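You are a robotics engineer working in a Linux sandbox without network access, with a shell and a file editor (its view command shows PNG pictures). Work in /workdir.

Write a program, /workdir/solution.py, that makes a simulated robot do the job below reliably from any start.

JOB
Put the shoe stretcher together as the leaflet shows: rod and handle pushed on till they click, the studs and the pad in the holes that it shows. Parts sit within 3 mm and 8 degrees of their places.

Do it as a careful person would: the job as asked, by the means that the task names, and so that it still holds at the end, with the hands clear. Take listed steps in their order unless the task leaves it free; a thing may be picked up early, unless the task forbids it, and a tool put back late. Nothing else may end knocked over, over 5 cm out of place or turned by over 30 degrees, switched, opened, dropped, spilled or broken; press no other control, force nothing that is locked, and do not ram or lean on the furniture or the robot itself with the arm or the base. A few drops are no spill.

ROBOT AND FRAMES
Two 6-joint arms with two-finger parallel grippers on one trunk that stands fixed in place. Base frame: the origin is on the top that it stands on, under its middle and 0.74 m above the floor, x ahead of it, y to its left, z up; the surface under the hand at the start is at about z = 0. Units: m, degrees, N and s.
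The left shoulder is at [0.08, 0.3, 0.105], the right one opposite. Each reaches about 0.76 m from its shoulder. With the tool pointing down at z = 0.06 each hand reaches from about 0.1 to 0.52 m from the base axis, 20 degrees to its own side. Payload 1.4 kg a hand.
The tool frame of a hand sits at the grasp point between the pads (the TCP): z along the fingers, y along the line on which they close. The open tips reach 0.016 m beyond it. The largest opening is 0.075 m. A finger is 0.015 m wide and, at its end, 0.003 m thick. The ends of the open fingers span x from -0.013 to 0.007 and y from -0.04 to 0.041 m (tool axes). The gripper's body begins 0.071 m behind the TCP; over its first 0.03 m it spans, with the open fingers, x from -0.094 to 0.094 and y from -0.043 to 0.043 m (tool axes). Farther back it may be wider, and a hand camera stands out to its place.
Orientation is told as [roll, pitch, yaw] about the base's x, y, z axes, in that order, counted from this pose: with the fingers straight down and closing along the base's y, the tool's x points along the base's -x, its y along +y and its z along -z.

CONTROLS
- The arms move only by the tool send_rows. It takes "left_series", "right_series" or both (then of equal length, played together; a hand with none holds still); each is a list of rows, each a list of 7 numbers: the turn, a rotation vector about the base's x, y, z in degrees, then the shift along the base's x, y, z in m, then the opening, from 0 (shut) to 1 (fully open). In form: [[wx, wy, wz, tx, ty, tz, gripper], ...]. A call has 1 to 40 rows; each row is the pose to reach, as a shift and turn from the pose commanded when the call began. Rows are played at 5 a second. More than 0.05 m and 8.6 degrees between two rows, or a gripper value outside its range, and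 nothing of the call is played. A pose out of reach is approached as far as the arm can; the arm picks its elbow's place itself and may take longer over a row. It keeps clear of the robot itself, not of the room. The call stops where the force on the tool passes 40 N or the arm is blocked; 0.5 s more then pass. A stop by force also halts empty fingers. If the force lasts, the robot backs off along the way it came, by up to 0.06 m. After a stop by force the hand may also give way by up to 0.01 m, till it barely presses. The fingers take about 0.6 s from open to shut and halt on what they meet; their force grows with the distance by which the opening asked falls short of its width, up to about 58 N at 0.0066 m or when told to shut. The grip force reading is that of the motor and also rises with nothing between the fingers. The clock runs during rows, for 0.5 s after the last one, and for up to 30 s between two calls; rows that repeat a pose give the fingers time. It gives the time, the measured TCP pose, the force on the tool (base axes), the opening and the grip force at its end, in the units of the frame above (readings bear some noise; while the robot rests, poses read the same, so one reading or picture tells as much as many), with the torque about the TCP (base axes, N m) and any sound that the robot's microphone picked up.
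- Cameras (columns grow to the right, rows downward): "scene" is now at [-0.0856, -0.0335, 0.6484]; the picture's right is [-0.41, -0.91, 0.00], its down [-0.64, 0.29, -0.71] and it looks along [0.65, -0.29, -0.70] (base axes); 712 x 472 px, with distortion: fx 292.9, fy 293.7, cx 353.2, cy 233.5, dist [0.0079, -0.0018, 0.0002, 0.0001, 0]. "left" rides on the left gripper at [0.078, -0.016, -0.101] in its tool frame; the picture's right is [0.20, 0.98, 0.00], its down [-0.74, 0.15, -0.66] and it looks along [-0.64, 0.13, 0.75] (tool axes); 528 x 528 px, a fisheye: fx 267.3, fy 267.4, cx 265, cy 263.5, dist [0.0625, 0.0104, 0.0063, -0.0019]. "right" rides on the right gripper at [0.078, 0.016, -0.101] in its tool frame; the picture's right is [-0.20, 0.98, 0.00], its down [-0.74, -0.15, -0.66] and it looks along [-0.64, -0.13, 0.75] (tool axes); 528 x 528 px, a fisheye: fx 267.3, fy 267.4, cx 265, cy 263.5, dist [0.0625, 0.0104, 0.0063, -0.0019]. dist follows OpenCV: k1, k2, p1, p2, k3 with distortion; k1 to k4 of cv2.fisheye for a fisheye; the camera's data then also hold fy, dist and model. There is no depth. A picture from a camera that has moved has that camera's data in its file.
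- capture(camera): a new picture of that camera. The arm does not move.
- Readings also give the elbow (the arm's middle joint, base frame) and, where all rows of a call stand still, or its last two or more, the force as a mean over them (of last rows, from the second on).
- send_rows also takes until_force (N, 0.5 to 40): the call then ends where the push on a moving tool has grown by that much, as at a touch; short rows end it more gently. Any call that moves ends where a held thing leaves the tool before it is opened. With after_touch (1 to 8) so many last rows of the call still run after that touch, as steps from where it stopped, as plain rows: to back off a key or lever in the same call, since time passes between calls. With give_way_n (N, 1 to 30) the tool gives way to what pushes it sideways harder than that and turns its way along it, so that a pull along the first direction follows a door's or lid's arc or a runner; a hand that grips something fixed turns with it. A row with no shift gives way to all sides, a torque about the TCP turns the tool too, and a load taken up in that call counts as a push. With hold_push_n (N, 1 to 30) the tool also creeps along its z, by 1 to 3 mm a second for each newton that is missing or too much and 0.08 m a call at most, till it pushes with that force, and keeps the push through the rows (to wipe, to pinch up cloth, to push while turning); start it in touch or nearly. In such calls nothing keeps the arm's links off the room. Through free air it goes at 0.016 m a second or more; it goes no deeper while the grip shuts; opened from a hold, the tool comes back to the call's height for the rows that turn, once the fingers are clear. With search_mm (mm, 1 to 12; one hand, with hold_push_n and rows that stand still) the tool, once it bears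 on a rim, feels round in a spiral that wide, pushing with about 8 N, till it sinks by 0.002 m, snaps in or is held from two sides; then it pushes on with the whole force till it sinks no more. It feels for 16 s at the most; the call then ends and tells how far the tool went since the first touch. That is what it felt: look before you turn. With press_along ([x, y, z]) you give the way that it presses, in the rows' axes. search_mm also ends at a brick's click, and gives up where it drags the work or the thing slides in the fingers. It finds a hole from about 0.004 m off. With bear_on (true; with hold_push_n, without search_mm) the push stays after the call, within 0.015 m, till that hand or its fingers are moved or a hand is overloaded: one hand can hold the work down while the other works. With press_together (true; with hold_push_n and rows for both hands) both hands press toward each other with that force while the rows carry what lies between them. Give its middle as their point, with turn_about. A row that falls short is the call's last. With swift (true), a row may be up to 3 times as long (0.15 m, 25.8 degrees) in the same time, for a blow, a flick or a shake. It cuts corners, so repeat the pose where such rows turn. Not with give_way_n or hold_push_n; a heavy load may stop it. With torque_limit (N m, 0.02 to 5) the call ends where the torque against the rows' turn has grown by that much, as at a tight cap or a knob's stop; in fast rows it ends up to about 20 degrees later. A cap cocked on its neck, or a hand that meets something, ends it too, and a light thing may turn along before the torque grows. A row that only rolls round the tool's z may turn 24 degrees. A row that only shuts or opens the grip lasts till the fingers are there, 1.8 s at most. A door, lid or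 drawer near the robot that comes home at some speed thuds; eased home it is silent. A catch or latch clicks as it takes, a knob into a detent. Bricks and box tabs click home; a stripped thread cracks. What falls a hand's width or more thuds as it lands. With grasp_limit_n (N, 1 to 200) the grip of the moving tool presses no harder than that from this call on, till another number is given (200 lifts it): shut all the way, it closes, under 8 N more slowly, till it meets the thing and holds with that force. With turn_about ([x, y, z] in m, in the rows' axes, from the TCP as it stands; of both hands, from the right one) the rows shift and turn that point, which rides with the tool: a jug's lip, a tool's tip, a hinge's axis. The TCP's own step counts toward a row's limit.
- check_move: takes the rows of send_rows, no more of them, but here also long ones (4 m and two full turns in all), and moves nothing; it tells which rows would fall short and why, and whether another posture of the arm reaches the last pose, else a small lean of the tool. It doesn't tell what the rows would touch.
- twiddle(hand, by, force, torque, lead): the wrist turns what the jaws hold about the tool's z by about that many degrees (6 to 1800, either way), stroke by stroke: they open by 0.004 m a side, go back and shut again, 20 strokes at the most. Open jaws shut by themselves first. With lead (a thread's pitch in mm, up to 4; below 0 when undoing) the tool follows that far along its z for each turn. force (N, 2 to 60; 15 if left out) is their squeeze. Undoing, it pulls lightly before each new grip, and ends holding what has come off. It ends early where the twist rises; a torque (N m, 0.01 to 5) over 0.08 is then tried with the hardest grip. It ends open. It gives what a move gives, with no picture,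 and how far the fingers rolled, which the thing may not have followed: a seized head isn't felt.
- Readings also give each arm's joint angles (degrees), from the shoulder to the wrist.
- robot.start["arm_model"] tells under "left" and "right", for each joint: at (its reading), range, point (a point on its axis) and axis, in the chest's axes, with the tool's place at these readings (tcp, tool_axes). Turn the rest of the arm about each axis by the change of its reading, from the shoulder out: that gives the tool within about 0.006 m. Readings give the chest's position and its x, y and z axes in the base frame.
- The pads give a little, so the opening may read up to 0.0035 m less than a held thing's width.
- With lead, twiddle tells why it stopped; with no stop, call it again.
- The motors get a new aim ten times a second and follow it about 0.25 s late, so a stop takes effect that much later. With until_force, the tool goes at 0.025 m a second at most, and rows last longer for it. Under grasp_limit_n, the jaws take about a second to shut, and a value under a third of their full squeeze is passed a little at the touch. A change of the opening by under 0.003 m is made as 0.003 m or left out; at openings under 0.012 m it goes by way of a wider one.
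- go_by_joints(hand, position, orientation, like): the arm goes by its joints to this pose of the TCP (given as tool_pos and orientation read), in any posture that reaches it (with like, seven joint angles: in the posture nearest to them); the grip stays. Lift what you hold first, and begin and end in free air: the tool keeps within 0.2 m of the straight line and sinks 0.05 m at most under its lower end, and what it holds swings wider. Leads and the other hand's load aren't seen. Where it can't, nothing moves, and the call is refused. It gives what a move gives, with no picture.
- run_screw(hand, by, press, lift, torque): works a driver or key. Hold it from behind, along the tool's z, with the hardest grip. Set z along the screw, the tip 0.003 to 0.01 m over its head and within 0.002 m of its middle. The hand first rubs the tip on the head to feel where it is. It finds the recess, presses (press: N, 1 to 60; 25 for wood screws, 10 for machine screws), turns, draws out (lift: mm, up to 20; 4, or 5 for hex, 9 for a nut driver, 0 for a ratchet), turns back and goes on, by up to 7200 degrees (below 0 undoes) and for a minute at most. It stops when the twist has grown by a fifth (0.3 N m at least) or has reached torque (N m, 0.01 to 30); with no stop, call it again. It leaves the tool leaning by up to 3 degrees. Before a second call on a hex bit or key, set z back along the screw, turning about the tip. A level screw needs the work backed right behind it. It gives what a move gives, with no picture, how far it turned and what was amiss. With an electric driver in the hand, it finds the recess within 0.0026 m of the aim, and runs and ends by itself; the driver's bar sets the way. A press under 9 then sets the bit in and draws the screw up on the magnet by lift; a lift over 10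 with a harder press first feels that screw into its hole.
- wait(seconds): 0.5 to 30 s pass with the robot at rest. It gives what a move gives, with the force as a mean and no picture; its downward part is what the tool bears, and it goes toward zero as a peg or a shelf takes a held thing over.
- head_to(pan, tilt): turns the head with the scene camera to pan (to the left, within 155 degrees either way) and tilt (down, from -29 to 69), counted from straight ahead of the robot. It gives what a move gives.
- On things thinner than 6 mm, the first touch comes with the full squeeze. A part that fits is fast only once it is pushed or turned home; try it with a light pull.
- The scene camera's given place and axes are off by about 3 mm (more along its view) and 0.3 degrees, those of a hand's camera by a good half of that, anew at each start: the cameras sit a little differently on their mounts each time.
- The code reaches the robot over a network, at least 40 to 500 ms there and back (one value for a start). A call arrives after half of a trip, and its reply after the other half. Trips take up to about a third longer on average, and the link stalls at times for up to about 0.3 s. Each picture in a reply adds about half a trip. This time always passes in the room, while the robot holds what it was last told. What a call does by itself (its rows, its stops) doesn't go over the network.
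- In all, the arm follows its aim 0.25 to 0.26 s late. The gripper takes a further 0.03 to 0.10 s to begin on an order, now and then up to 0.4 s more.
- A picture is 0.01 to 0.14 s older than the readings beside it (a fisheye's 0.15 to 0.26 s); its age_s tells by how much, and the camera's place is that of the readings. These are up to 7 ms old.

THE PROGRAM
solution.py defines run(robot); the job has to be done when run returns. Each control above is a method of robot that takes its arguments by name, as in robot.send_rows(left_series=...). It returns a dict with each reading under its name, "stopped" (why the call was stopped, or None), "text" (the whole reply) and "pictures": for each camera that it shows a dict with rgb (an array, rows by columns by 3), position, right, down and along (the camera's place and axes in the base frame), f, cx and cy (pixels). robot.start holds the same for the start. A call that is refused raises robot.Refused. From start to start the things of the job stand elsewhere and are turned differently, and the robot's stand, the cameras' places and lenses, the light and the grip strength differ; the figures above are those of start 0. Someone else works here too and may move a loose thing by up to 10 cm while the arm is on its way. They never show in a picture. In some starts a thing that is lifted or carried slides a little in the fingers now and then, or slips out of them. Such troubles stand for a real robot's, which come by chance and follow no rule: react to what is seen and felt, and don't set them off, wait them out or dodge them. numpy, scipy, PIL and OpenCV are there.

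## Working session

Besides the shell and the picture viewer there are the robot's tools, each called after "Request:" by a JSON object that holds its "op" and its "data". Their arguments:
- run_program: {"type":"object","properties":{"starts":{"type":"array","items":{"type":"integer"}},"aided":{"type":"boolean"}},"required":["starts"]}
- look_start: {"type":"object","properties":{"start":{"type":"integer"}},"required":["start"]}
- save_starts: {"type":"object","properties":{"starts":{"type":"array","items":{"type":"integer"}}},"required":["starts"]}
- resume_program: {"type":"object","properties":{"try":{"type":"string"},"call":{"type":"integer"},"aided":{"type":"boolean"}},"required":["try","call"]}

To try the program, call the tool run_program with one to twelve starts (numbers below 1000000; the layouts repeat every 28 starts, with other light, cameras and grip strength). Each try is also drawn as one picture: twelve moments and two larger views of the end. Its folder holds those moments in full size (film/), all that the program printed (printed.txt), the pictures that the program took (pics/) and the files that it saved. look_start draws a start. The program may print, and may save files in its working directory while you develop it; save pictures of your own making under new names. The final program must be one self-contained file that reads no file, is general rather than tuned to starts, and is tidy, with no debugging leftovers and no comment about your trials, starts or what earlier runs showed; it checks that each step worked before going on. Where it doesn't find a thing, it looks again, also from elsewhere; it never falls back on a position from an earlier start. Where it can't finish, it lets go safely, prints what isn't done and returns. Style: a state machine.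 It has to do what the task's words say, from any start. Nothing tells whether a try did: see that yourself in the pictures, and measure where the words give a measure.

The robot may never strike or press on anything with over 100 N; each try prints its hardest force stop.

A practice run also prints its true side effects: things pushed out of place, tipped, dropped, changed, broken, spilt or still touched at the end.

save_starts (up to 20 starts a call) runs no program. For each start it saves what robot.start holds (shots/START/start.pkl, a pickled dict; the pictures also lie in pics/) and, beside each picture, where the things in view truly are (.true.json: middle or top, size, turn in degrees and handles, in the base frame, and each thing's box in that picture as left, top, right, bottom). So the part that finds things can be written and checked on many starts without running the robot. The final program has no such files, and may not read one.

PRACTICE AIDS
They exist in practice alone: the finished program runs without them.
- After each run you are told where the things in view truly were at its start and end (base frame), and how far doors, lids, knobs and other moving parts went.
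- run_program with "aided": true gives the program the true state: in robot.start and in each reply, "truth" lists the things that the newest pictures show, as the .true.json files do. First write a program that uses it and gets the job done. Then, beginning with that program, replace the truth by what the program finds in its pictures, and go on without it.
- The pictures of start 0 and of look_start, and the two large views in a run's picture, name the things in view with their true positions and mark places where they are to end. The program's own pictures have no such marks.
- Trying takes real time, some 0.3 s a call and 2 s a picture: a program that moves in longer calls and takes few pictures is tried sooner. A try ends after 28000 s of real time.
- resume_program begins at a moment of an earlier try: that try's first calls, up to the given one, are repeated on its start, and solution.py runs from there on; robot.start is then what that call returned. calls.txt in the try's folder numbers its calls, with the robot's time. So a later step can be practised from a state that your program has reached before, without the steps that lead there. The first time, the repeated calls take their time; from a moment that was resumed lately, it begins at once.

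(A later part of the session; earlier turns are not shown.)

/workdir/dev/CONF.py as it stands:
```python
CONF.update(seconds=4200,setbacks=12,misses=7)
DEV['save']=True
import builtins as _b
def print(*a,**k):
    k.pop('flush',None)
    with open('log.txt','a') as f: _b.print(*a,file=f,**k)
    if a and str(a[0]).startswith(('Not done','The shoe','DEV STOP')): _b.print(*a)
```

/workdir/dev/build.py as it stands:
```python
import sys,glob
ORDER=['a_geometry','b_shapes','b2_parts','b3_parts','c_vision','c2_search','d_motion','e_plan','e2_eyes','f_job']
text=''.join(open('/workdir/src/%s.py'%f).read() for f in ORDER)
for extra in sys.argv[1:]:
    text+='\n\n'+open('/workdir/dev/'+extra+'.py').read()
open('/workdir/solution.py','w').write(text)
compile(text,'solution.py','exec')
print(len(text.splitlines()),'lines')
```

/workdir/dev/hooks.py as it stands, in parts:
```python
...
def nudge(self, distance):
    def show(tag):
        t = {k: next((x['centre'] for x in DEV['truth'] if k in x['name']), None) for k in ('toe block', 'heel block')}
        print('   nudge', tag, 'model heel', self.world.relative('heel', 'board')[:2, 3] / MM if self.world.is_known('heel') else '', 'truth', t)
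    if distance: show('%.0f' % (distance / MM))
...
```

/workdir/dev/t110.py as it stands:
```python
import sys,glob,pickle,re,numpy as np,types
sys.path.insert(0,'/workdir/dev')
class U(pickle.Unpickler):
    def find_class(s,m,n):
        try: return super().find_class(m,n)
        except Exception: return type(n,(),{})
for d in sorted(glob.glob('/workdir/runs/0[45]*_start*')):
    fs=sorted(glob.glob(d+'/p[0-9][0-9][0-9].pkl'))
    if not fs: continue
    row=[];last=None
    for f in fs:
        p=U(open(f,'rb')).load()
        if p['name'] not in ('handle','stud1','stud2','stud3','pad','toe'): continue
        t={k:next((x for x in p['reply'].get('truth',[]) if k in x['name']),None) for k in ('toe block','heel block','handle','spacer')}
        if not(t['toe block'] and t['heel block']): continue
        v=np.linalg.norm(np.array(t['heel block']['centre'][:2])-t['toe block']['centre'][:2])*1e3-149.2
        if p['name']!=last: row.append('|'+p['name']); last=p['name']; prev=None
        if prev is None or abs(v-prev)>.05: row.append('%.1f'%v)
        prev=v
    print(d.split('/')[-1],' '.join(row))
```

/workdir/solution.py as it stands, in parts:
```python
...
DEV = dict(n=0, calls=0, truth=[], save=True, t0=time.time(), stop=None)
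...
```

Request:
{"op": "run_program", "data": {"starts": [230553,835851,327049,639551,331369,436020,445963,420020,366771,499973,555981,286596], "aided": true}}

```text
start 230553: the program ran to its end; ended at 816 s after 377 calls; force stops 0; side effects: none; picture: runs/059_start230553/film.png
truly, at the start (base frame, m): stretcher toe block middle [0.366, -0.036, 0.031], turned 121.0 degrees; length spacer middle [0.437, -0.339, 0.035], turned -50.0 degrees; stretcher heel block middle [0.635, -0.334, 0.032], turned 152.0 degrees; bunion stud middle [0.168, -0.048, 0.032], turned -50.0 degrees; bunion stud middle [0.199, -0.085, 0.032], turned -50.0 degrees; bunion stud middle [0.23, -0.122, 0.032], turned -50.0 degrees; instep pad middle [0.231, -0.029, 0.032], turned -50.0 degrees; stretcher rod middle [0.341, -0.224, 0.033], turned -140.0 degrees; stretcher handle middle [0.521, -0.404, 0.034], turned 124.0 degrees; parts rack middle [0.357, -0.229, 0.021], turned -50.0 degrees; shoe stretcher project board middle [0.427, -0.172, 0.005], turned -50.0 degrees; shoe stretcher leaflet middle [0.662, 0.027, 0.133], turned -46.0 degrees
truly, at the end (base frame, m): stretcher toe block middle [0.359, -0.031, 0.031], turned 126.0 degrees; length spacer middle [0.421, -0.112, 0.032], turned -52.0 degrees; stretcher heel block middle [0.45, -0.15, 0.032], turned -53.0 degrees; bunion stud middle [0.378, -0.028, 0.043], turned 142.0 degrees; bunion stud middle [0.335, -0.029, 0.039], turned -157.0 degrees; bunion stud middle [0.347, 0.011, 0.036], turned 172.0 degrees; instep pad middle [0.38, -0.06, 0.049], turned 157.0 degrees; stretcher handle middle [0.478, -0.187, 0.033], turned -151.0 degrees; parts rack middle [0.358, -0.229, 0.021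], turned -50.0 degrees
The shoe stretcher is put together.

start 835851: the program ran to its end; ended at 881 s after 380 calls; force stops 0; side effects: none; picture: runs/059_start835851/film.png
truly, at the start (base frame, m): stretcher toe block middle [0.397, -0.059, 0.031], turned 123.0 degrees; length spacer middle [0.481, -0.359, 0.035], turned -48.0 degrees; stretcher heel block middle [0.66, -0.38, 0.032], turned 50.0 degrees; bunion stud middle [0.201, -0.08, 0.032], turned -48.0 degrees; bunion stud middle [0.233, -0.116, 0.032], turned -48.0 degrees; bunion stud middle [0.265, -0.151, 0.032], turned -48.0 degrees; instep pad middle [0.262, -0.058, 0.032], turned -48.0 degrees; stretcher rod middle [0.381, -0.248, 0.033], turned -138.0 degrees; stretcher handle middle [0.569, -0.419, 0.034], turned 126.0 degrees; parts rack middle [0.398, -0.253, 0.021], turned -48.0 degrees; shoe stretcher project board middle [0.464, -0.192, 0.005], turned -48.0 degrees; shoe stretcher leaflet middle [0.661, 0.025, 0.133], turned -45.0 degrees
truly, at the end (base frame, m): stretcher toe block middle [0.392, -0.053, 0.031], turned 129.0 degrees; length spacer middle [0.457, -0.132, 0.032], turned -50.0 degrees; stretcher heel block middle [0.488, -0.169, 0.032], turned -50.0 degrees; bunion stud middle [0.411, -0.049, 0.043], turned -140.0 degrees; bunion stud middle [0.369, -0.052, 0.039], turned 10.0 degrees; bunion stud middle [0.378, -0.011, 0.036], turned 160.0 degrees; instep pad middle [0.415, -0.08, 0.049], turned 115.0 degrees; stretcher handle middle [0.517, -0.204, 0.033], turned -144.0 degrees; parts rack middle [0.398, -0.252, 0.021], turned -48.0 degrees
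The shoe stretcher is put together.

start 327049: the program ran to its end; ended at 912 s after 399 calls; force stops 0; side effects: none; picture: runs/059_start327049/film.png
truly, at the start (base frame, m): stretcher toe block middle [0.392, -0.19, 0.031], turned 128.0 degrees; length spacer middle [0.495, -0.484, 0.035], turned -44.0 degrees; stretcher heel block middle [0.687, -0.411, 0.032], turned 152.0 degrees; bunion stud middle [0.198, -0.223, 0.032], turned -44.0 degrees; bunion stud middle [0.232, -0.257, 0.032], turned -44.0 degrees; bunion stud middle [0.266, -0.291, 0.032], turned -44.0 degrees; instep pad middle [0.257, -0.198, 0.032], turned -44.0 degrees; stretcher rod middle [0.387, -0.38, 0.033], turned -134.0 degrees; stretcher handle middle [0.586, -0.54, 0.034], turned 130.0 degrees; parts rack middle [0.404, -0.384, 0.021], turned -44.0 degrees; shoe stretcher project board middle [0.467, -0.319, 0.005], turned -44.0 degrees
truly, at the end (base frame, m): stretcher toe block middle [0.388, -0.185, 0.031], turned 132.0 degrees; length spacer middle [0.458, -0.26, 0.032], turned -47.0 degrees; stretcher heel block middle [0.49, -0.295, 0.032], turned -47.0 degrees; bunion stud middle [0.407, -0.18, 0.043], turned 27.0 degrees; bunion stud middle [0.365, -0.185, 0.039], turned -77.0 degrees; bunion stud middle [0.373, -0.143, 0.036], turned -32.0 degrees; instep pad middle [0.412, -0.211, 0.049], turned 147.0 degrees; stretcher handle middle [0.522, -0.328, 0.033], turned -140.0 degrees; parts rack middle [0.405, -0.384, 0.021], turned -44.0 degrees; shoe stretcher project board middle [0.467, -0.319, 0.005], turned -44.0 degrees
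The shoe stretcher is put together.

start 639551: the program ran to its end; ended at 624 s after 308 calls; force stops 0; side effects: none; picture: runs/059_start639551/film.png
truly, at the start (base frame, m): stretcher toe block middle [0.34, -0.206, 0.031], turned 81.0 degrees; length spacer middle [0.201, -0.485, 0.035], turned -90.0 degrees; stretcher heel block middle [0.346, -0.627, 0.032], turned -163.0 degrees; bunion stud middle [0.18, -0.09, 0.032], turned -90.0 degrees; bunion stud middle [0.18, -0.138, 0.032], turned -90.0 degrees; bunion stud middle [0.18, -0.186, 0.032], turned -90.0 degrees; instep pad middle [0.24, -0.115, 0.032], turned -90.0 degrees; stretcher rod middle [0.201, -0.335, 0.033], turned 180.0 degrees; stretcher handle middle [0.225, -0.589, 0.034], turned 84.0 degrees; shoe stretcher project board middle [0.3, -0.35, 0.005], turned -90.0 degrees; shoe stretcher leaflet middle [0.58, -0.345, 0.133], turned -90.0 degrees; parts rack middle [0.21, -0.35, 0.021], turned -90.0 degrees
truly, at the end (base frame, m): stretcher toe block middle [0.339, -0.205, 0.031], turned 86.0 degrees; length spacer middle [0.334, -0.307, 0.032], turned -93.0 degrees; stretcher heel block middle [0.333, -0.354, 0.032], turned -92.0 degrees; bunion stud middle [0.355, -0.215, 0.043], turned -154.0 degrees; bunion stud middle [0.323, -0.188, 0.039], turned 132.0 degrees; bunion stud middle [0.358, -0.164, 0.036], turned -62.0 degrees; instep pad middle [0.337, -0.24, 0.049], turned 43.0 degrees; stretcher rod middle [0.333, -0.331, 0.033], turned 177.0 degrees; stretcher handle middle [0.33, -0.401, 0.033], turned 174.0 degrees; parts rack middle [0.213, -0.351, 0.021], turned -90.0 degrees; shoe stretcher project board middle [0.3, -0.35, 0.005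], turned -90.0 degrees; shoe stretcher leaflet middle [0.58, -0.345, 0.133], turned -90.0 degrees
The shoe stretcher is put together.

start 331369: the program ran to its end; ended at 857 s after 337 calls; force stops 0; side effects: none; picture: runs/059_start331369/film.png
truly, at the start (base frame, m): stretcher toe block middle [0.34, -0.196, 0.031], turned 83.0 degrees; length spacer middle [0.202, -0.476, 0.035], turned -90.0 degrees; stretcher heel block middle [0.397, -0.581, 0.032], turned -159.0 degrees; bunion stud middle [0.179, -0.081, 0.032], turned -90.0 degrees; bunion stud middle [0.179, -0.129, 0.032], turned -90.0 degrees; bunion stud middle [0.179, -0.177, 0.032], turned -90.0 degrees; instep pad middle [0.239, -0.105, 0.032], turned -90.0 degrees; stretcher rod middle [0.201, -0.326, 0.033], turned -180.0 degrees; stretcher handle middle [0.227, -0.579, 0.034], turned 84.0 degrees; shoe stretcher project board middle [0.3, -0.34, 0.005], turned -90.0 degrees; shoe stretcher leaflet middle [0.585, -0.35, 0.133], turned -90.0 degrees; parts rack middle [0.21, -0.341, 0.021], turned -90.0 degrees
truly, at the end (base frame, m): stretcher toe block middle [0.339, -0.192, 0.031], turned 86.0 degrees; length spacer middle [0.334, -0.294, 0.032], turned -93.0 degrees; stretcher heel block middle [0.332, -0.341, 0.032], turned -93.0 degrees; bunion stud middle [0.355, -0.202, 0.043], turned -33.0 degrees; bunion stud middle [0.323, -0.175, 0.039], turned 162.0 degrees; bunion stud middle [0.358, -0.152, 0.036], turned -63.0 degrees; instep pad middle [0.337, -0.228, 0.049], turned 116.0 degrees; stretcher rod middle [0.332, -0.319, 0.033], turned 177.0 degrees; stretcher handle middle [0.329, -0.388, 0.033], turned 8.0 degrees; parts rack middle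 [0.211, -0.341, 0.021], turned -90.0 degrees; shoe stretcher project board middle [0.301, -0.34, 0.005], turned -90.0 degrees; shoe stretcher leaflet middle [0.585, -0.35, 0.133], turned -90.0 degrees
The shoe stretcher is put together.

start 436020: the program ran to its end; ended at 1342 s after 515 calls; force stops 0; side effects: none; picture: runs/059_start436020/film.png
truly, at the start (base frame, m): stretcher toe block middle [0.356, 0.09, 0.031], turned 172.0 degrees; length spacer middle [0.635, -0.049, 0.035], turned 0.0 degrees; stretcher heel block middle [0.724, 0.117, 0.032], turned -45.0 degrees; bunion stud middle [0.24, -0.07, 0.032], turned 0.0 degrees; bunion stud middle [0.288, -0.07, 0.032], turned 0.0 degrees; bunion stud middle [0.336, -0.07, 0.032], turned 0.0 degrees; instep pad middle [0.265, -0.01, 0.032], turned 0.0 degrees; stretcher rod middle [0.485, -0.049, 0.033], turned -90.0 degrees; stretcher handle middle [0.739, -0.025, 0.034], turned 174.0 degrees; shoe stretcher leaflet middle [0.438, 0.338, 0.133], turned -2.0 degrees; parts rack middle [0.5, -0.04, 0.021], turned 0.0 degrees; shoe stretcher project board middle [0.5, 0.05, 0.005], turned 0.0 degrees
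truly, at the end (base frame, m): stretcher toe block middle [0.35, 0.09, 0.031], turned 178.0 degrees; length spacer middle [0.452, 0.087, 0.032], turned -2.0 degrees; stretcher heel block middle [0.5, 0.085, 0.032], turned -2.0 degrees; bunion stud middle [0.36, 0.107, 0.043], turned -62.0 degrees; bunion stud middle [0.334, 0.074, 0.039], turned -17.0 degrees; bunion stud middle [0.31, 0.109, 0.036], turned 171.0 degrees; instep pad middle [0.386, 0.089, 0.049], turned -32.0 degrees; stretcher handle middle [0.546, 0.084, 0.033], turned -121.0 degrees; shoe stretcher leaflet middle [0.438, 0.338, 0.133], turned -2.0 degrees
The shoe stretcher is put together.

start 445963: the program ran to its end; ended at 1285 s after 568 calls; force stops 0; side effects: none; picture: runs/059_start445963/film.png
truly, at the start (base frame, m): stretcher toe block middle [0.349, 0.075, 0.031], turned 165.0 degrees; length spacer middle [0.611, -0.095, 0.035], turned -7.0 degrees; stretcher heel block middle [0.781, 0.065, 0.032], turned -136.0 degrees; bunion stud middle [0.216, -0.071, 0.032], turned -7.0 degrees; bunion stud middle [0.263, -0.077, 0.032], turned -7.0 degrees; bunion stud middle [0.311, -0.082, 0.032], turned -7.0 degrees; instep pad middle [0.247, -0.014, 0.032], turned -7.0 degrees; stretcher rod middle [0.462, -0.079, 0.033], turned -97.0 degrees; stretcher handle middle [0.716, -0.083, 0.034], turned 167.0 degrees; shoe stretcher leaflet middle [0.539, 0.339, 0.133], turned 2.0 degrees; parts rack middle [0.477, -0.071, 0.021], turned -7.0 degrees; shoe stretcher project board middle [0.488, 0.019, 0.005], turned -7.0 degrees
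truly, at the end (base frame, m): stretcher toe block middle [0.348, 0.074, 0.031], turned 171.0 degrees; length spacer middle [0.45, 0.06, 0.032], turned -8.0 degrees; stretcher heel block middle [0.497, 0.054, 0.032], turned -8.0 degrees; bunion stud middle [0.359, 0.09, 0.043], turned -67.0 degrees; bunion stud middle [0.33, 0.06, 0.039], turned -23.0 degrees; bunion stud middle [0.311, 0.097, 0.036], turned 127.0 degrees; instep pad middle [0.384, 0.069, 0.049], turned 168.0 degrees; stretcher handle middle [0.543, 0.047, 0.033], turned -105.0 degrees; shoe stretcher leaflet middle [0.539, 0.339, 0.133], turned 2.0 degrees
The shoe stretcher is put together.

start 420020: the program ran to its end; ended at 1353 s after 588 calls; force stops 0; side effects: none; picture: runs/059_start420020/film.png
truly, at the start (base frame, m): stretcher toe block middle [0.256, 0.09, 0.031], turned 173.0 degrees; length spacer middle [0.535, -0.049, 0.035], turned 0.0 degrees; stretcher heel block middle [0.684, 0.166, 0.032], turned 76.0 degrees; bunion stud middle [0.14, -0.07, 0.032], turned 0.0 degrees; bunion stud middle [0.188, -0.07, 0.032], turned 0.0 degrees; bunion stud middle [0.236, -0.07, 0.032], turned 0.0 degrees; instep pad middle [0.165, -0.01, 0.032], turned 0.0 degrees; stretcher rod middle [0.385, -0.049, 0.033], turned -90.0 degrees; stretcher handle middle [0.639, -0.025, 0.034], turned -179.0 degrees; shoe stretcher leaflet middle [0.401, 0.341, 0.133], turned -1.0 degrees; shoe stretcher project board middle [0.4, 0.05, 0.005], turned 0.0 degrees; parts rack middle [0.4, -0.04, 0.021], turned 0.0 degrees
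truly, at the end (base frame, m): stretcher toe block middle [0.241, 0.091, 0.031], turned -179.0 degrees; length spacer middle [0.343, 0.094, 0.032], turned 2.0 degrees; stretcher heel block middle [0.391, 0.097, 0.032], turned 2.0 degrees; bunion stud middle [0.249, 0.108, 0.043], turned -59.0 degrees; bunion stud middle [0.225, 0.074, 0.039], turned -15.0 degrees; bunion stud middle [0.199, 0.106, 0.036], turned -58.0 degrees; instep pad middle [0.277, 0.092, 0.049], turned -15.0 degrees; stretcher handle middle [0.437, 0.097, 0.033], turned 106.0 degrees; shoe stretcher leaflet middle [0.401, 0.341, 0.133], turned -1.0 degrees
The shoe stretcher is put together.

start 366771: the program ran to its end; ended at 1206 s after 481 calls; force stops 0; side effects: none; picture: runs/059_start366771/film.png
truly, at the start (base frame, m): stretcher toe block middle [0.256, 0.09, 0.031], turned 172.0 degrees; length spacer middle [0.535, -0.049, 0.035], turned 0.0 degrees; stretcher heel block middle [0.673, 0.111, 0.032], turned 158.0 degrees; bunion stud middle [0.14, -0.07, 0.032], turned 0.0 degrees; bunion stud middle [0.188, -0.07, 0.032], turned 0.0 degrees; bunion stud middle [0.236, -0.07, 0.032], turned 0.0 degrees; instep pad middle [0.165, -0.01, 0.032], turned 0.0 degrees; stretcher rod middle [0.385, -0.049, 0.033], turned -90.0 degrees; stretcher handle middle [0.639, -0.025, 0.034], turned 174.0 degrees; shoe stretcher leaflet middle [0.388, 0.344, 0.133], turned -3.0 degrees; shoe stretcher project board middle [0.4, 0.05, 0.005], turned 0.0 degrees; parts rack middle [0.4, -0.04, 0.021], turned 0.0 degrees
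truly, at the end (base frame, m): stretcher toe block middle [0.246, 0.091, 0.031], turned -177.0 degrees; length spacer middle [0.348, 0.098, 0.032], turned 3.0 degrees; stretcher heel block middle [0.396, 0.1, 0.032], turned 3.0 degrees; bunion stud middle [0.254, 0.109, 0.043], turned -28.0 degrees; bunion stud middle [0.231, 0.074, 0.039], turned 51.0 degrees; bunion stud middle [0.203, 0.106, 0.036], turned -30.0 degrees; instep pad middle [0.282, 0.093, 0.049], turned 123.0 degrees; stretcher handle middle [0.442, 0.103, 0.033], turned 97.0 degrees; shoe stretcher leaflet middle [0.388, 0.344, 0.133], turned -3.0 degrees
The shoe stretcher is put together.

start 499973: the program ran to its end; ended at 904 s after 391 calls; force stops 0; side effects: none; picture: runs/059_start499973/film.png
truly, at the start (base frame, m): stretcher toe block middle [0.315, 0.024, 0.031], turned 126.0 degrees; length spacer middle [0.414, -0.272, 0.035], turned -45.0 degrees; stretcher heel block middle [0.612, -0.279, 0.032], turned -93.0 degrees; bunion stud middle [0.12, -0.007, 0.032], turned -45.0 degrees; bunion stud middle [0.154, -0.041, 0.032], turned -45.0 degrees; bunion stud middle [0.188, -0.075, 0.032], turned -45.0 degrees; instep pad middle [0.18, 0.018, 0.032], turned -45.0 degrees; stretcher rod middle [0.308, -0.166, 0.033], turned -135.0 degrees; stretcher handle middle [0.505, -0.328, 0.034], turned 129.0 degrees; parts rack middle [0.325, -0.17, 0.021], turned -45.0 degrees; shoe stretcher project board middle [0.389, -0.106, 0.005], turned -45.0 degrees; shoe stretcher leaflet middle [0.61, 0.082, 0.133], turned -46.0 degrees
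truly, at the end (base frame, m): stretcher toe block middle [0.317, 0.025, 0.031], turned 130.0 degrees; length spacer middle [0.384, -0.053, 0.032], turned -49.0 degrees; stretcher heel block middle [0.416, -0.089, 0.032], turned -48.0 degrees; bunion stud middle [0.335, 0.029, 0.043], turned -64.0 degrees; bunion stud middle [0.293, 0.025, 0.039], turned -64.0 degrees; bunion stud middle [0.303, 0.067, 0.036], turned 56.0 degrees; instep pad middle [0.34, -0.003, 0.049], turned -94.0 degrees; stretcher handle middle [0.446, -0.123, 0.033], turned 54.0 degrees; parts rack middle [0.325, -0.169, 0.021], turned -45.0 degrees
The shoe stretcher is put together.

start 555981: the program ran to its end; ended at 882 s after 380 calls; force stops 0; side effects: none; picture: runs/059_start555981/film.png
truly, at the start (base frame, m): stretcher toe block middle [0.32, -0.121, 0.031], turned 125.0 degrees; length spacer middle [0.41, -0.42, 0.035], turned -47.0 degrees; stretcher heel block middle [0.633, -0.398, 0.032], turned -93.0 degrees; bunion stud middle [0.124, -0.147, 0.032], turned -47.0 degrees; bunion stud middle [0.157, -0.182, 0.032], turned -47.0 degrees; bunion stud middle [0.19, -0.217, 0.032], turned -47.0 degrees; instep pad middle [0.185, -0.124, 0.032], turned -47.0 degrees; stretcher rod middle [0.307, -0.311, 0.033], turned -137.0 degrees; stretcher handle middle [0.499, -0.479, 0.034], turned 127.0 degrees; shoe stretcher project board middle [0.39, -0.254, 0.005], turned -47.0 degrees; parts rack middle [0.324, -0.315, 0.021], turned -47.0 degrees; shoe stretcher leaflet middle [0.597, -0.044, 0.133], turned -46.0 degrees
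truly, at the end (base frame, m): stretcher toe block middle [0.316, -0.115, 0.031], turned 128.0 degrees; length spacer middle [0.381, -0.194, 0.032], turned -51.0 degrees; stretcher heel block middle [0.412, -0.231, 0.032], turned -51.0 degrees; bunion stud middle [0.335, -0.111, 0.043], turned -20.0 degrees; bunion stud middle [0.293, -0.114, 0.039], turned 24.0 degrees; bunion stud middle [0.303, -0.073, 0.036], turned -141.0 degrees; instep pad middle [0.339, -0.142, 0.049], turned -65.0 degrees; stretcher handle middle [0.441, -0.267, 0.033], turned -143.0 degrees; parts rack middle [0.324, -0.316, 0.021], turned -47.0 degrees; shoe stretcher project board middle [0.39, -0.254, 0.005], turned -47.0 degrees
The shoe stretcher is put together.

start 286596: the program ran to its end; ended at 693 s after 348 calls; force stops 0; side effects: none; picture: runs/059_start286596/film.png
truly, at the start (base frame, m): stretcher toe block middle [0.331, -0.065, 0.031], turned 129.0 degrees; length spacer middle [0.436, -0.359, 0.035], turned -44.0 degrees; stretcher heel block middle [0.691, -0.319, 0.032], turned 9.0 degrees; bunion stud middle [0.136, -0.101, 0.032], turned -44.0 degrees; bunion stud middle [0.171, -0.134, 0.032], turned -44.0 degrees; bunion stud middle [0.206, -0.167, 0.032], turned -44.0 degrees; instep pad middle [0.196, -0.075, 0.032], turned -44.0 degrees; stretcher rod middle [0.328, -0.256, 0.033], turned -134.0 degrees; parts rack middle [0.345, -0.259, 0.021], turned -44.0 degrees; shoe stretcher project board middle [0.407, -0.194, 0.005], turned -44.0 degrees; shoe stretcher leaflet middle [0.603, 0.017, 0.133], turned -45.0 degrees
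truly, at the end (base frame, m): stretcher toe block middle [0.33, -0.064, 0.031], turned 135.0 degrees; length spacer middle [0.402, -0.136, 0.032], turned -45.0 degrees; stretcher heel block middle [0.436, -0.169, 0.032], turned -45.0 degrees; bunion stud middle [0.349, -0.058, 0.043], turned 29.0 degrees; bunion stud middle [0.307, -0.065, 0.039], turned -150.0 degrees; bunion stud middle [0.313, -0.023, 0.036], turned 165.0 degrees; instep pad middle [0.356, -0.09, 0.049], turned 167.0 degrees; stretcher rod middle [0.42, -0.154, 0.033], turned 46.0 degrees; stretcher handle middle [0.469, -0.203, 0.033], turned -142.0 degrees; parts rack middle [0.345, -0.259, 0.021], turned -44.0 degrees; shoe stretcher project board middle [0.407, -0.194, 0.005], turned -44.0 degrees
The shoe stretcher is put together.
```

```bash
cd /workdir && python3 dev/t110.py | grep ^059; for d in runs/059_*; do echo "$(basename $d): $(grep -E 'nudge [0-9]|fork went|nudge end' $d/log.txt | sed -e 's/truth.*//' -e 's/ lag.*//' -e 's/model heel//' -e 's/nudge//' | tr -s ' ' | tr '\n' ';')"; done; grep -H TROUBLE runs/059_*/log.txt | cut -c6-120
```

```text
059_start230553 |handle 2.8 2.0 2.2 1.4 0.6 0.0 |stud1 0.0 |stud2 0.0 -0.8 |stud3 -0.8 1.2 |pad 1.2 0.6 |toe 0.6
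059_start286596 |handle 0.7 0.0 2.1 0.0 0.7 |stud1 0.7 0.0 |stud2 0.0 |stud3 0.0 |pad 0.0 |toe 0.0
059_start327049 |handle 0.7 1.5 0.8 0.0 0.7 |stud1 0.7 0.1 |stud2 0.1 1.5 |stud3 1.5 0.8 |pad 0.8 |toe 0.8
059_start331369 |handle 0.9 1.9 2.9 1.9 0.9 -0.0 |stud1 -0.0 |stud2 -0.1 |stud3 -0.1 |pad -0.0 |toe -0.0
059_start366771 |handle -0.1 0.9 3.0 1.0 -0.0 1.0 |stud1 1.0 |stud2 1.0 1.1 |stud3 1.1 |pad 1.1 |toe 1.1
059_start420020 |handle 0.9 -0.1 1.9 2.9 1.0 |stud1 0.9 |stud2 0.9 |stud3 0.9 |pad 0.9 |toe 0.9
059_start436020 |handle 3.8 2.8 3.8 4.8 0.9 1.0 -0.0 |stud1 -0.0 |stud2 -0.1 |stud3 -0.1 |pad -0.1 |toe -0.1 0.9
059_start445963 |handle 0.0 0.1 1.1 0.3 0.4 0.3 0.1 |stud1 0.1 1.1 |stud2 1.1 |stud3 1.1 |pad 1.1 |toe 1.1
059_start499973 |handle 0.0 2.1 0.7 1.6 |stud1 1.6 0.9 1.7 |stud2 1.7 2.4 |stud3 2.4 |pad 2.4 1.8 |toe 1.8
059_start555981 |handle 1.0 2.4 1.9 0.5 0.6 |stud1 0.6 1.4 0.6 |stud2 0.6 1.4 |stud3 1.4 |pad 1.4 |toe 1.4
059_start639551 |handle 0.8 -0.2 0.8 1.9 -0.1 |stud1 -0.1 |stud2 -0.1 |stud3 -0.1 |pad -0.1 |toe -0.1
059_start835851 |handle 0.3 1.0 -0.4 0.3 0.4 1.0 2.5 1.1 0.5 |stud1 0.5 -0.2 0.5 |stud2 0.5 2.0 |stud3 2.0 1.4 0.6 |pad 0.6 1.4 |toe 1.4
059_start230553:  7 [-31.7 32.3] ; fork went [ 1.2 -0.1 0.3]; 11 [-31.7 32.4] ; fork went [ 3.6 -0.1 0.3]; end [-28.8 32.4] off [ 0.4 -0.1 0.1] ;
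059_start286596:  7 [-30.1 38.6] ; fork went [0.9 1.5 0.2]; 11 [-29. 38.5] ; fork went [4.6 0.3 0.2]; end [-23.2 38.5] off [0.6 0. 0.3] ;
059_start327049:  7 [-33.7 35.7] ; fork went [ 1.3 1.5 -0.3]; 11 [-32.3 35.6] ; fork went [ 4.6 -1. 1.3]; end [-28.1 35.2] off [ 0.6 -0.1 0.2] ;
059_start331369:  7 [-28.3 33.4] ; fork went [1.2 1.7 3.1]; 11 [-29. 33.6] ; fork went [2.9 1.9 0. ]; end [-26.1 33.4] off [0.2 0.1 0.2] ;
059_start366771:  7 [-36.1 47.8] ; fork went [ 0.9 -0.6 0.3]; 11 [-35.4 47.8] ; fork went [ 5.4 -0.8 0.9]; end [-30.5 48.4] off [ 0.5 -0.2 0.5] ;
059_start420020:  7 [-40.8 45.4] ; fork went [1. 0.1 0.4]; 11 [-40. 45.4] ; fork went [4. 0.9 0.2]; end [-35.7 45.6] off [ 0.1 -0.1 0.7] ;
059_start436020:  7 [-29.8 37.7] ; fork went [3. 3.5 1.6]; 11 [-30.6 37. ] ; fork went [5.6 0.1 0. ]; end [-25.3 36.7] off [ 0.6 0.4 -0.1] ;
059_start445963:  7 [-29.6 38.7] ; fork went [ 6. 1.4 -0.6]; 11 [-28.7 38.7] ; fork went [ 4.1 -0.9 -0.6]; end [-24.3 38.7] off [0.3 0.1 0. ] ;
059_start499973:  7 [-29.5 38.1] ; fork went [1.2 1.5 0.3]; 11 [-29.2 38.2] ; fork went [8.1 1.5 1.5]; end [-19.9 33.6] off [ 1.6 -0.3 0.2] ;
059_start555981:  7 [-32.1 35.2] ; fork went [0.8 2.1 0.1]; 11 [-31.5 35.1] ; fork went [4.7 1.5 0. ]; end [-27.2 34.5] off [1.2 0.1 0.1] ;
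059_start639551:  7 [-27.4 33.7] ; fork went [1.2 0.1 0.5]; 11 [-27.2 34. ] ; fork went [4. 2.1 1.6]; end [-24.1 33.7] off [ 0.3 0.4 -0. ] ;
059_start835851:  7 [-32.8 35.5] ; fork went [ 0.9 1. -0.1]; 11 [-31.7 35.4] ; fork went [3.8 0.4 0.2]; end [-28.2 35. ] off [0.9 0.2 0.4] ;
059_start366771/log.txt:  TROUBLE the heel is not where it was
059_start420020/log.txt:  TROUBLE the rod has not gone home
059_start420020/log.txt:  TROUBLE the right hand doesn't get to the handle
059_start436020/log.txt:  TROUBLE something keeps the handle from being lined up
059_start445963/log.txt:  TROUBLE the heel is not where it was
059_start555981/log.txt:  TROUBLE a pose is out of reach
```

```bash
cd /workdir && f() { grep -n -B$3 -A$4 "$2" runs/059_start$1/log.txt | sed -e 's/ bias\[.*//' -e 's/toe err\[[^]]*\]//' -e 's/ toe@.*//' | cut -c1-175; echo ------; }; f 555981 "out of reach" 5 4; f 420020 "doesn't get to" 14 6; f 436020 "lined up" 12 6
```

```text
237-MAKE_ROOM stud2 [call 258, 1038 s, clock 585]
238-TAKE stud2 [call 258, 1038 s, clock 585]
239-  look 95 [262] r stud2 1.00/30 | stud2 err[1.9 0.4 -0.5]  miss[-3.1 2.2 -61. ]
240-  look 96 [264] r stud2 1.00/32 | stud2 err[1.9 0.4 -0.5]  miss[1.3 0.7 -34.3]
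241-  look 97 [266] r stud2 1.00/35 | stud2 err[1.9 0.4 -0.5]  miss[-0.3 -0.3 -17.8]
242:   [267] send_rows !! right hand out of reach, approached as far as the arm can: row 2 (row 2: the arm would meet the robot's body; short by 0.008 m and 0.0 degrees)
243:  TROUBLE a pose is out of reach
244-   closed 34.3 for 16.0
245-RECOVER stud2 [call 269, 1057 s, clock 608]
246-CHOOSE stud2 [call 270, 1059 s, clock 610]
247-PLAN stud2 [call 270, 1059 s, clock 610]
------
282-  look 110 [339] l | handle err[5.7 2.9 0.1]  miss[309.9 -339.4 -562.5]
283-  look 111 [341] l handle 0.64/11 | handle err[5.7 2.8 0.1]  miss[309.8 -338.8 -563.2]
284-  look 112 [343] l handle 0.90/10 | handle err[5.7 2.8 0. ]  miss[309.8 -338.1 -563.5]
285-  look 113 [345] l heel 0.38/24 | handle err[5.7 2.8 -0. ]  miss[310. -337.7 -563.6]
286-  look 114 [348] l heel 0.54/24 | handle err[5.8 2.8 -0.1]  miss[310.2 -337.4 -563.5]
287-TAKE handle [call 348, 1260 s, clock 815]
288-  look 115 [352] r handle 1.00/85 | handle err[5.2 2.5 -0. ]  miss[-3.4 -1.1 -64. ]
289-  look 116 [354] r board 0.71/150 handle 1.00/95 | handle err[5.1 2.5 0. ]  miss[1.2 -0.1 -32.9]
290-  look 117 [356] r heel 0.73/83 handle 1.00/99 | handle err[5.2 2.5 0. ]  miss[-1.1 1.1 -19.8]
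291-  look 118 [358] r handle 0.99/110 | handle err[5.1 2.5 0.1]  miss[-2.2 -0.4 -1.6]
292-  look 119 [360] r handle 1.00/108 | handle err[5.1 2.6 0. ]  miss[-1.9 -0.1 -1.9]
293-  look 120 [362] r handle 0.99/108 | handle err[5.2 2.6 0. ]  miss[-2.4 0.6 -3. ]
294-  look 121 [364] r handle 0.97/109 | handle err[5.2 2.5 0. ]  miss[-1.9 1. -2.6]
295-  look 122 [366] r handle 0.98/109 | handle err[5.2 2.5 0. ]  miss[-4.2 0.1 -3.1]
296:  TROUBLE the right hand doesn't get to the handle
297-   closed 71.9 for 53.6
298-RECOVER handle [call 366, 1300 s, clock 853]
299-CHOOSE handle [call 367, 1302 s, clock 856]
300-PLAN handle [call 367, 1302 s, clock 856]
301-   plan cost 18.1
302-      left c 4.1 g 1.7 [25.8  0.   0. ] tilt 26 q [-36  56  53  70 -27 116] at [117.5  18.7] yaw 30
------
235-  look 104 [307] r board 0.68/143 heel 0.65/78 handle 0.94/93 | handle err[-0. -2.9 -0.3] 
236-   closed 52.6 for 53.6
237-MAKE_ROOM handle [call 307, 1290 s, clock 839]
238-LINE_UP handle [call 307, 1290 s, clock 839]
239-  look 105 [309] r rack 0.22/11 handle 0.93/42 | handle err[-0.1 -2.1 -0.2]  off[35. -2.2 2.2] tilt[0.2 -1.4]
240-   exert l 2deg [-4.3  3.1 -3.7] F [-0.4  0.6  8. ]
241-  look 106 [312] r | handle err[0.1 -1.8 -0. ]  off[30.4 0.3 -5.9] tilt[0.3 -0.5]
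242-  look 107 [314] r rack 0.52/27 handle 1.00/17 | handle err[0.4 -2.1 -0.2]  off[25.6 0.4 3.7] tilt[0.1 0.3]
243-  look 108 [316] r rack 0.49/22 | handle err[0.3 -1.2 -0.2]  off[25. -1. -2.2] tilt[-0.1 -0. ]
244-  look 109 [318] r rack 0.49/23 | handle err[0.5 -2.1 -0.1]  off[24.9 1.6 1.9] tilt[0.2 0.1]
245-  look 110 [320] r rack 0.46/22 | handle err[-0.7 -1.6 -0.2]  off[26. -1.9 -3.2] tilt[-0.2 -0.1]
246-  look 111 [322] r rack 0.51/23 handle 1.00/12 | handle err[0.6 -1.9 -0. ]  off[24.7 1.9 2.9] tilt[0.2 0.1]
247:  TROUBLE something keeps the handle from being lined up
248-RECOVER handle [call 322, 1361 s, clock 874]
249-   exert l 0deg [ 1.5 -1.   1. ] F [ 0.2 -0.6 -0.6]
250-  look 112 [324] r rack 0.51/23 handle 0.92/12 | handle err[0.4 -1.9 -0.1]  off[24.7 1.9 2.9] tilt[0.1 0.2]
251-CHOOSE handle [call 324, 1367 s, clock 877]
252-PLAN handle [call 324, 1367 s, clock 877]
253-   plan cost 3.7
------
```

```bash
cd /workdir && python3 dev/build.py && cp solution.py dev/solution_v15_clean.py && rm -rf src_v15 && cp -r src src_v15 && diff dev/solution_v14_clean.py solution.py; awk 'length>130' solution.py | wc -l; grep -c "DEV\|truth\|pickle" solution.py; sed -n 1,24p solution.py
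```

```text
2603 lines
1958a1959
>     CLOSE_UP = "close_up"
2083c2084
<         """Brings the fork up to the nose and pushes the toe block on by a distance."""
---
>         """Brings the fork up to the nose and aims it on by a distance; the toe block yields some of that."""
2085,2086c2086,2087
<         self.world.bodies["toe"].local = self.world.bodies["toe"].local @ shift(distance, 0, 0)
<         self.world.loosen("toe", 2 * SLID)
---
>         self.world.bodies["toe"].local = self.world.bodies["toe"].local @ shift(distance / 2, 0, 0)
>         self.world.loosen("toe", 2 * SLID + spread(0, [1, 1, 0]) * distance / (4 * MM))
2486,2487d2486
<         if name == "handle" and self.holder:
<             self.nudge_toe(4 * MM)  # the heel block lags on the mat, which closes the gaps on the rod
2502a2502,2513
>         return State.CLOSE_UP if name == "handle" and self.holder else State.CHOOSE
> 
>     def close_up(self):
>         """Closes the gaps on the rod: the fork pushes the toe block on until the heel block is seen to go along."""
>         world = self.world
>         first = world.relative("heel", "board")
>         for distance in np.array([7, 11, 15, 19]) * MM:
>             self.nudge_toe(distance)
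>             world.loosen("heel", spread(0, 2 * EX))
>             self.look(self.leg.side)
>             if carry(inverse(first), world.relative("heel", "board")[:3, 3])[0] > 1.5 * MM:
>                 break
0
0
"""Puts a shoe stretcher together with two arms, in the order of its leaflet.

The rod is pushed into the toe block till it clicks, the spacer and the heel block are slid on to the rod, the handle
is pushed on till it clicks, and the three studs and the pad are set in their holes.

The program keeps a model of the parts, the cameras and the arms' errors, and fits it to every picture. One hand backs
the toe block while the other takes a part, lines it up by sight, feels it on and pushes it home. The state machine is
the class Job at the end of this file.
"""

import collections
import contextlib
import enum
import functools
import itertools
import math
import re

import cv2
import numpy as np
from scipy.spatial import ConvexHull
from scipy.spatial.transform import Rotation

# ---------------------------------------------------------------- geometry
```

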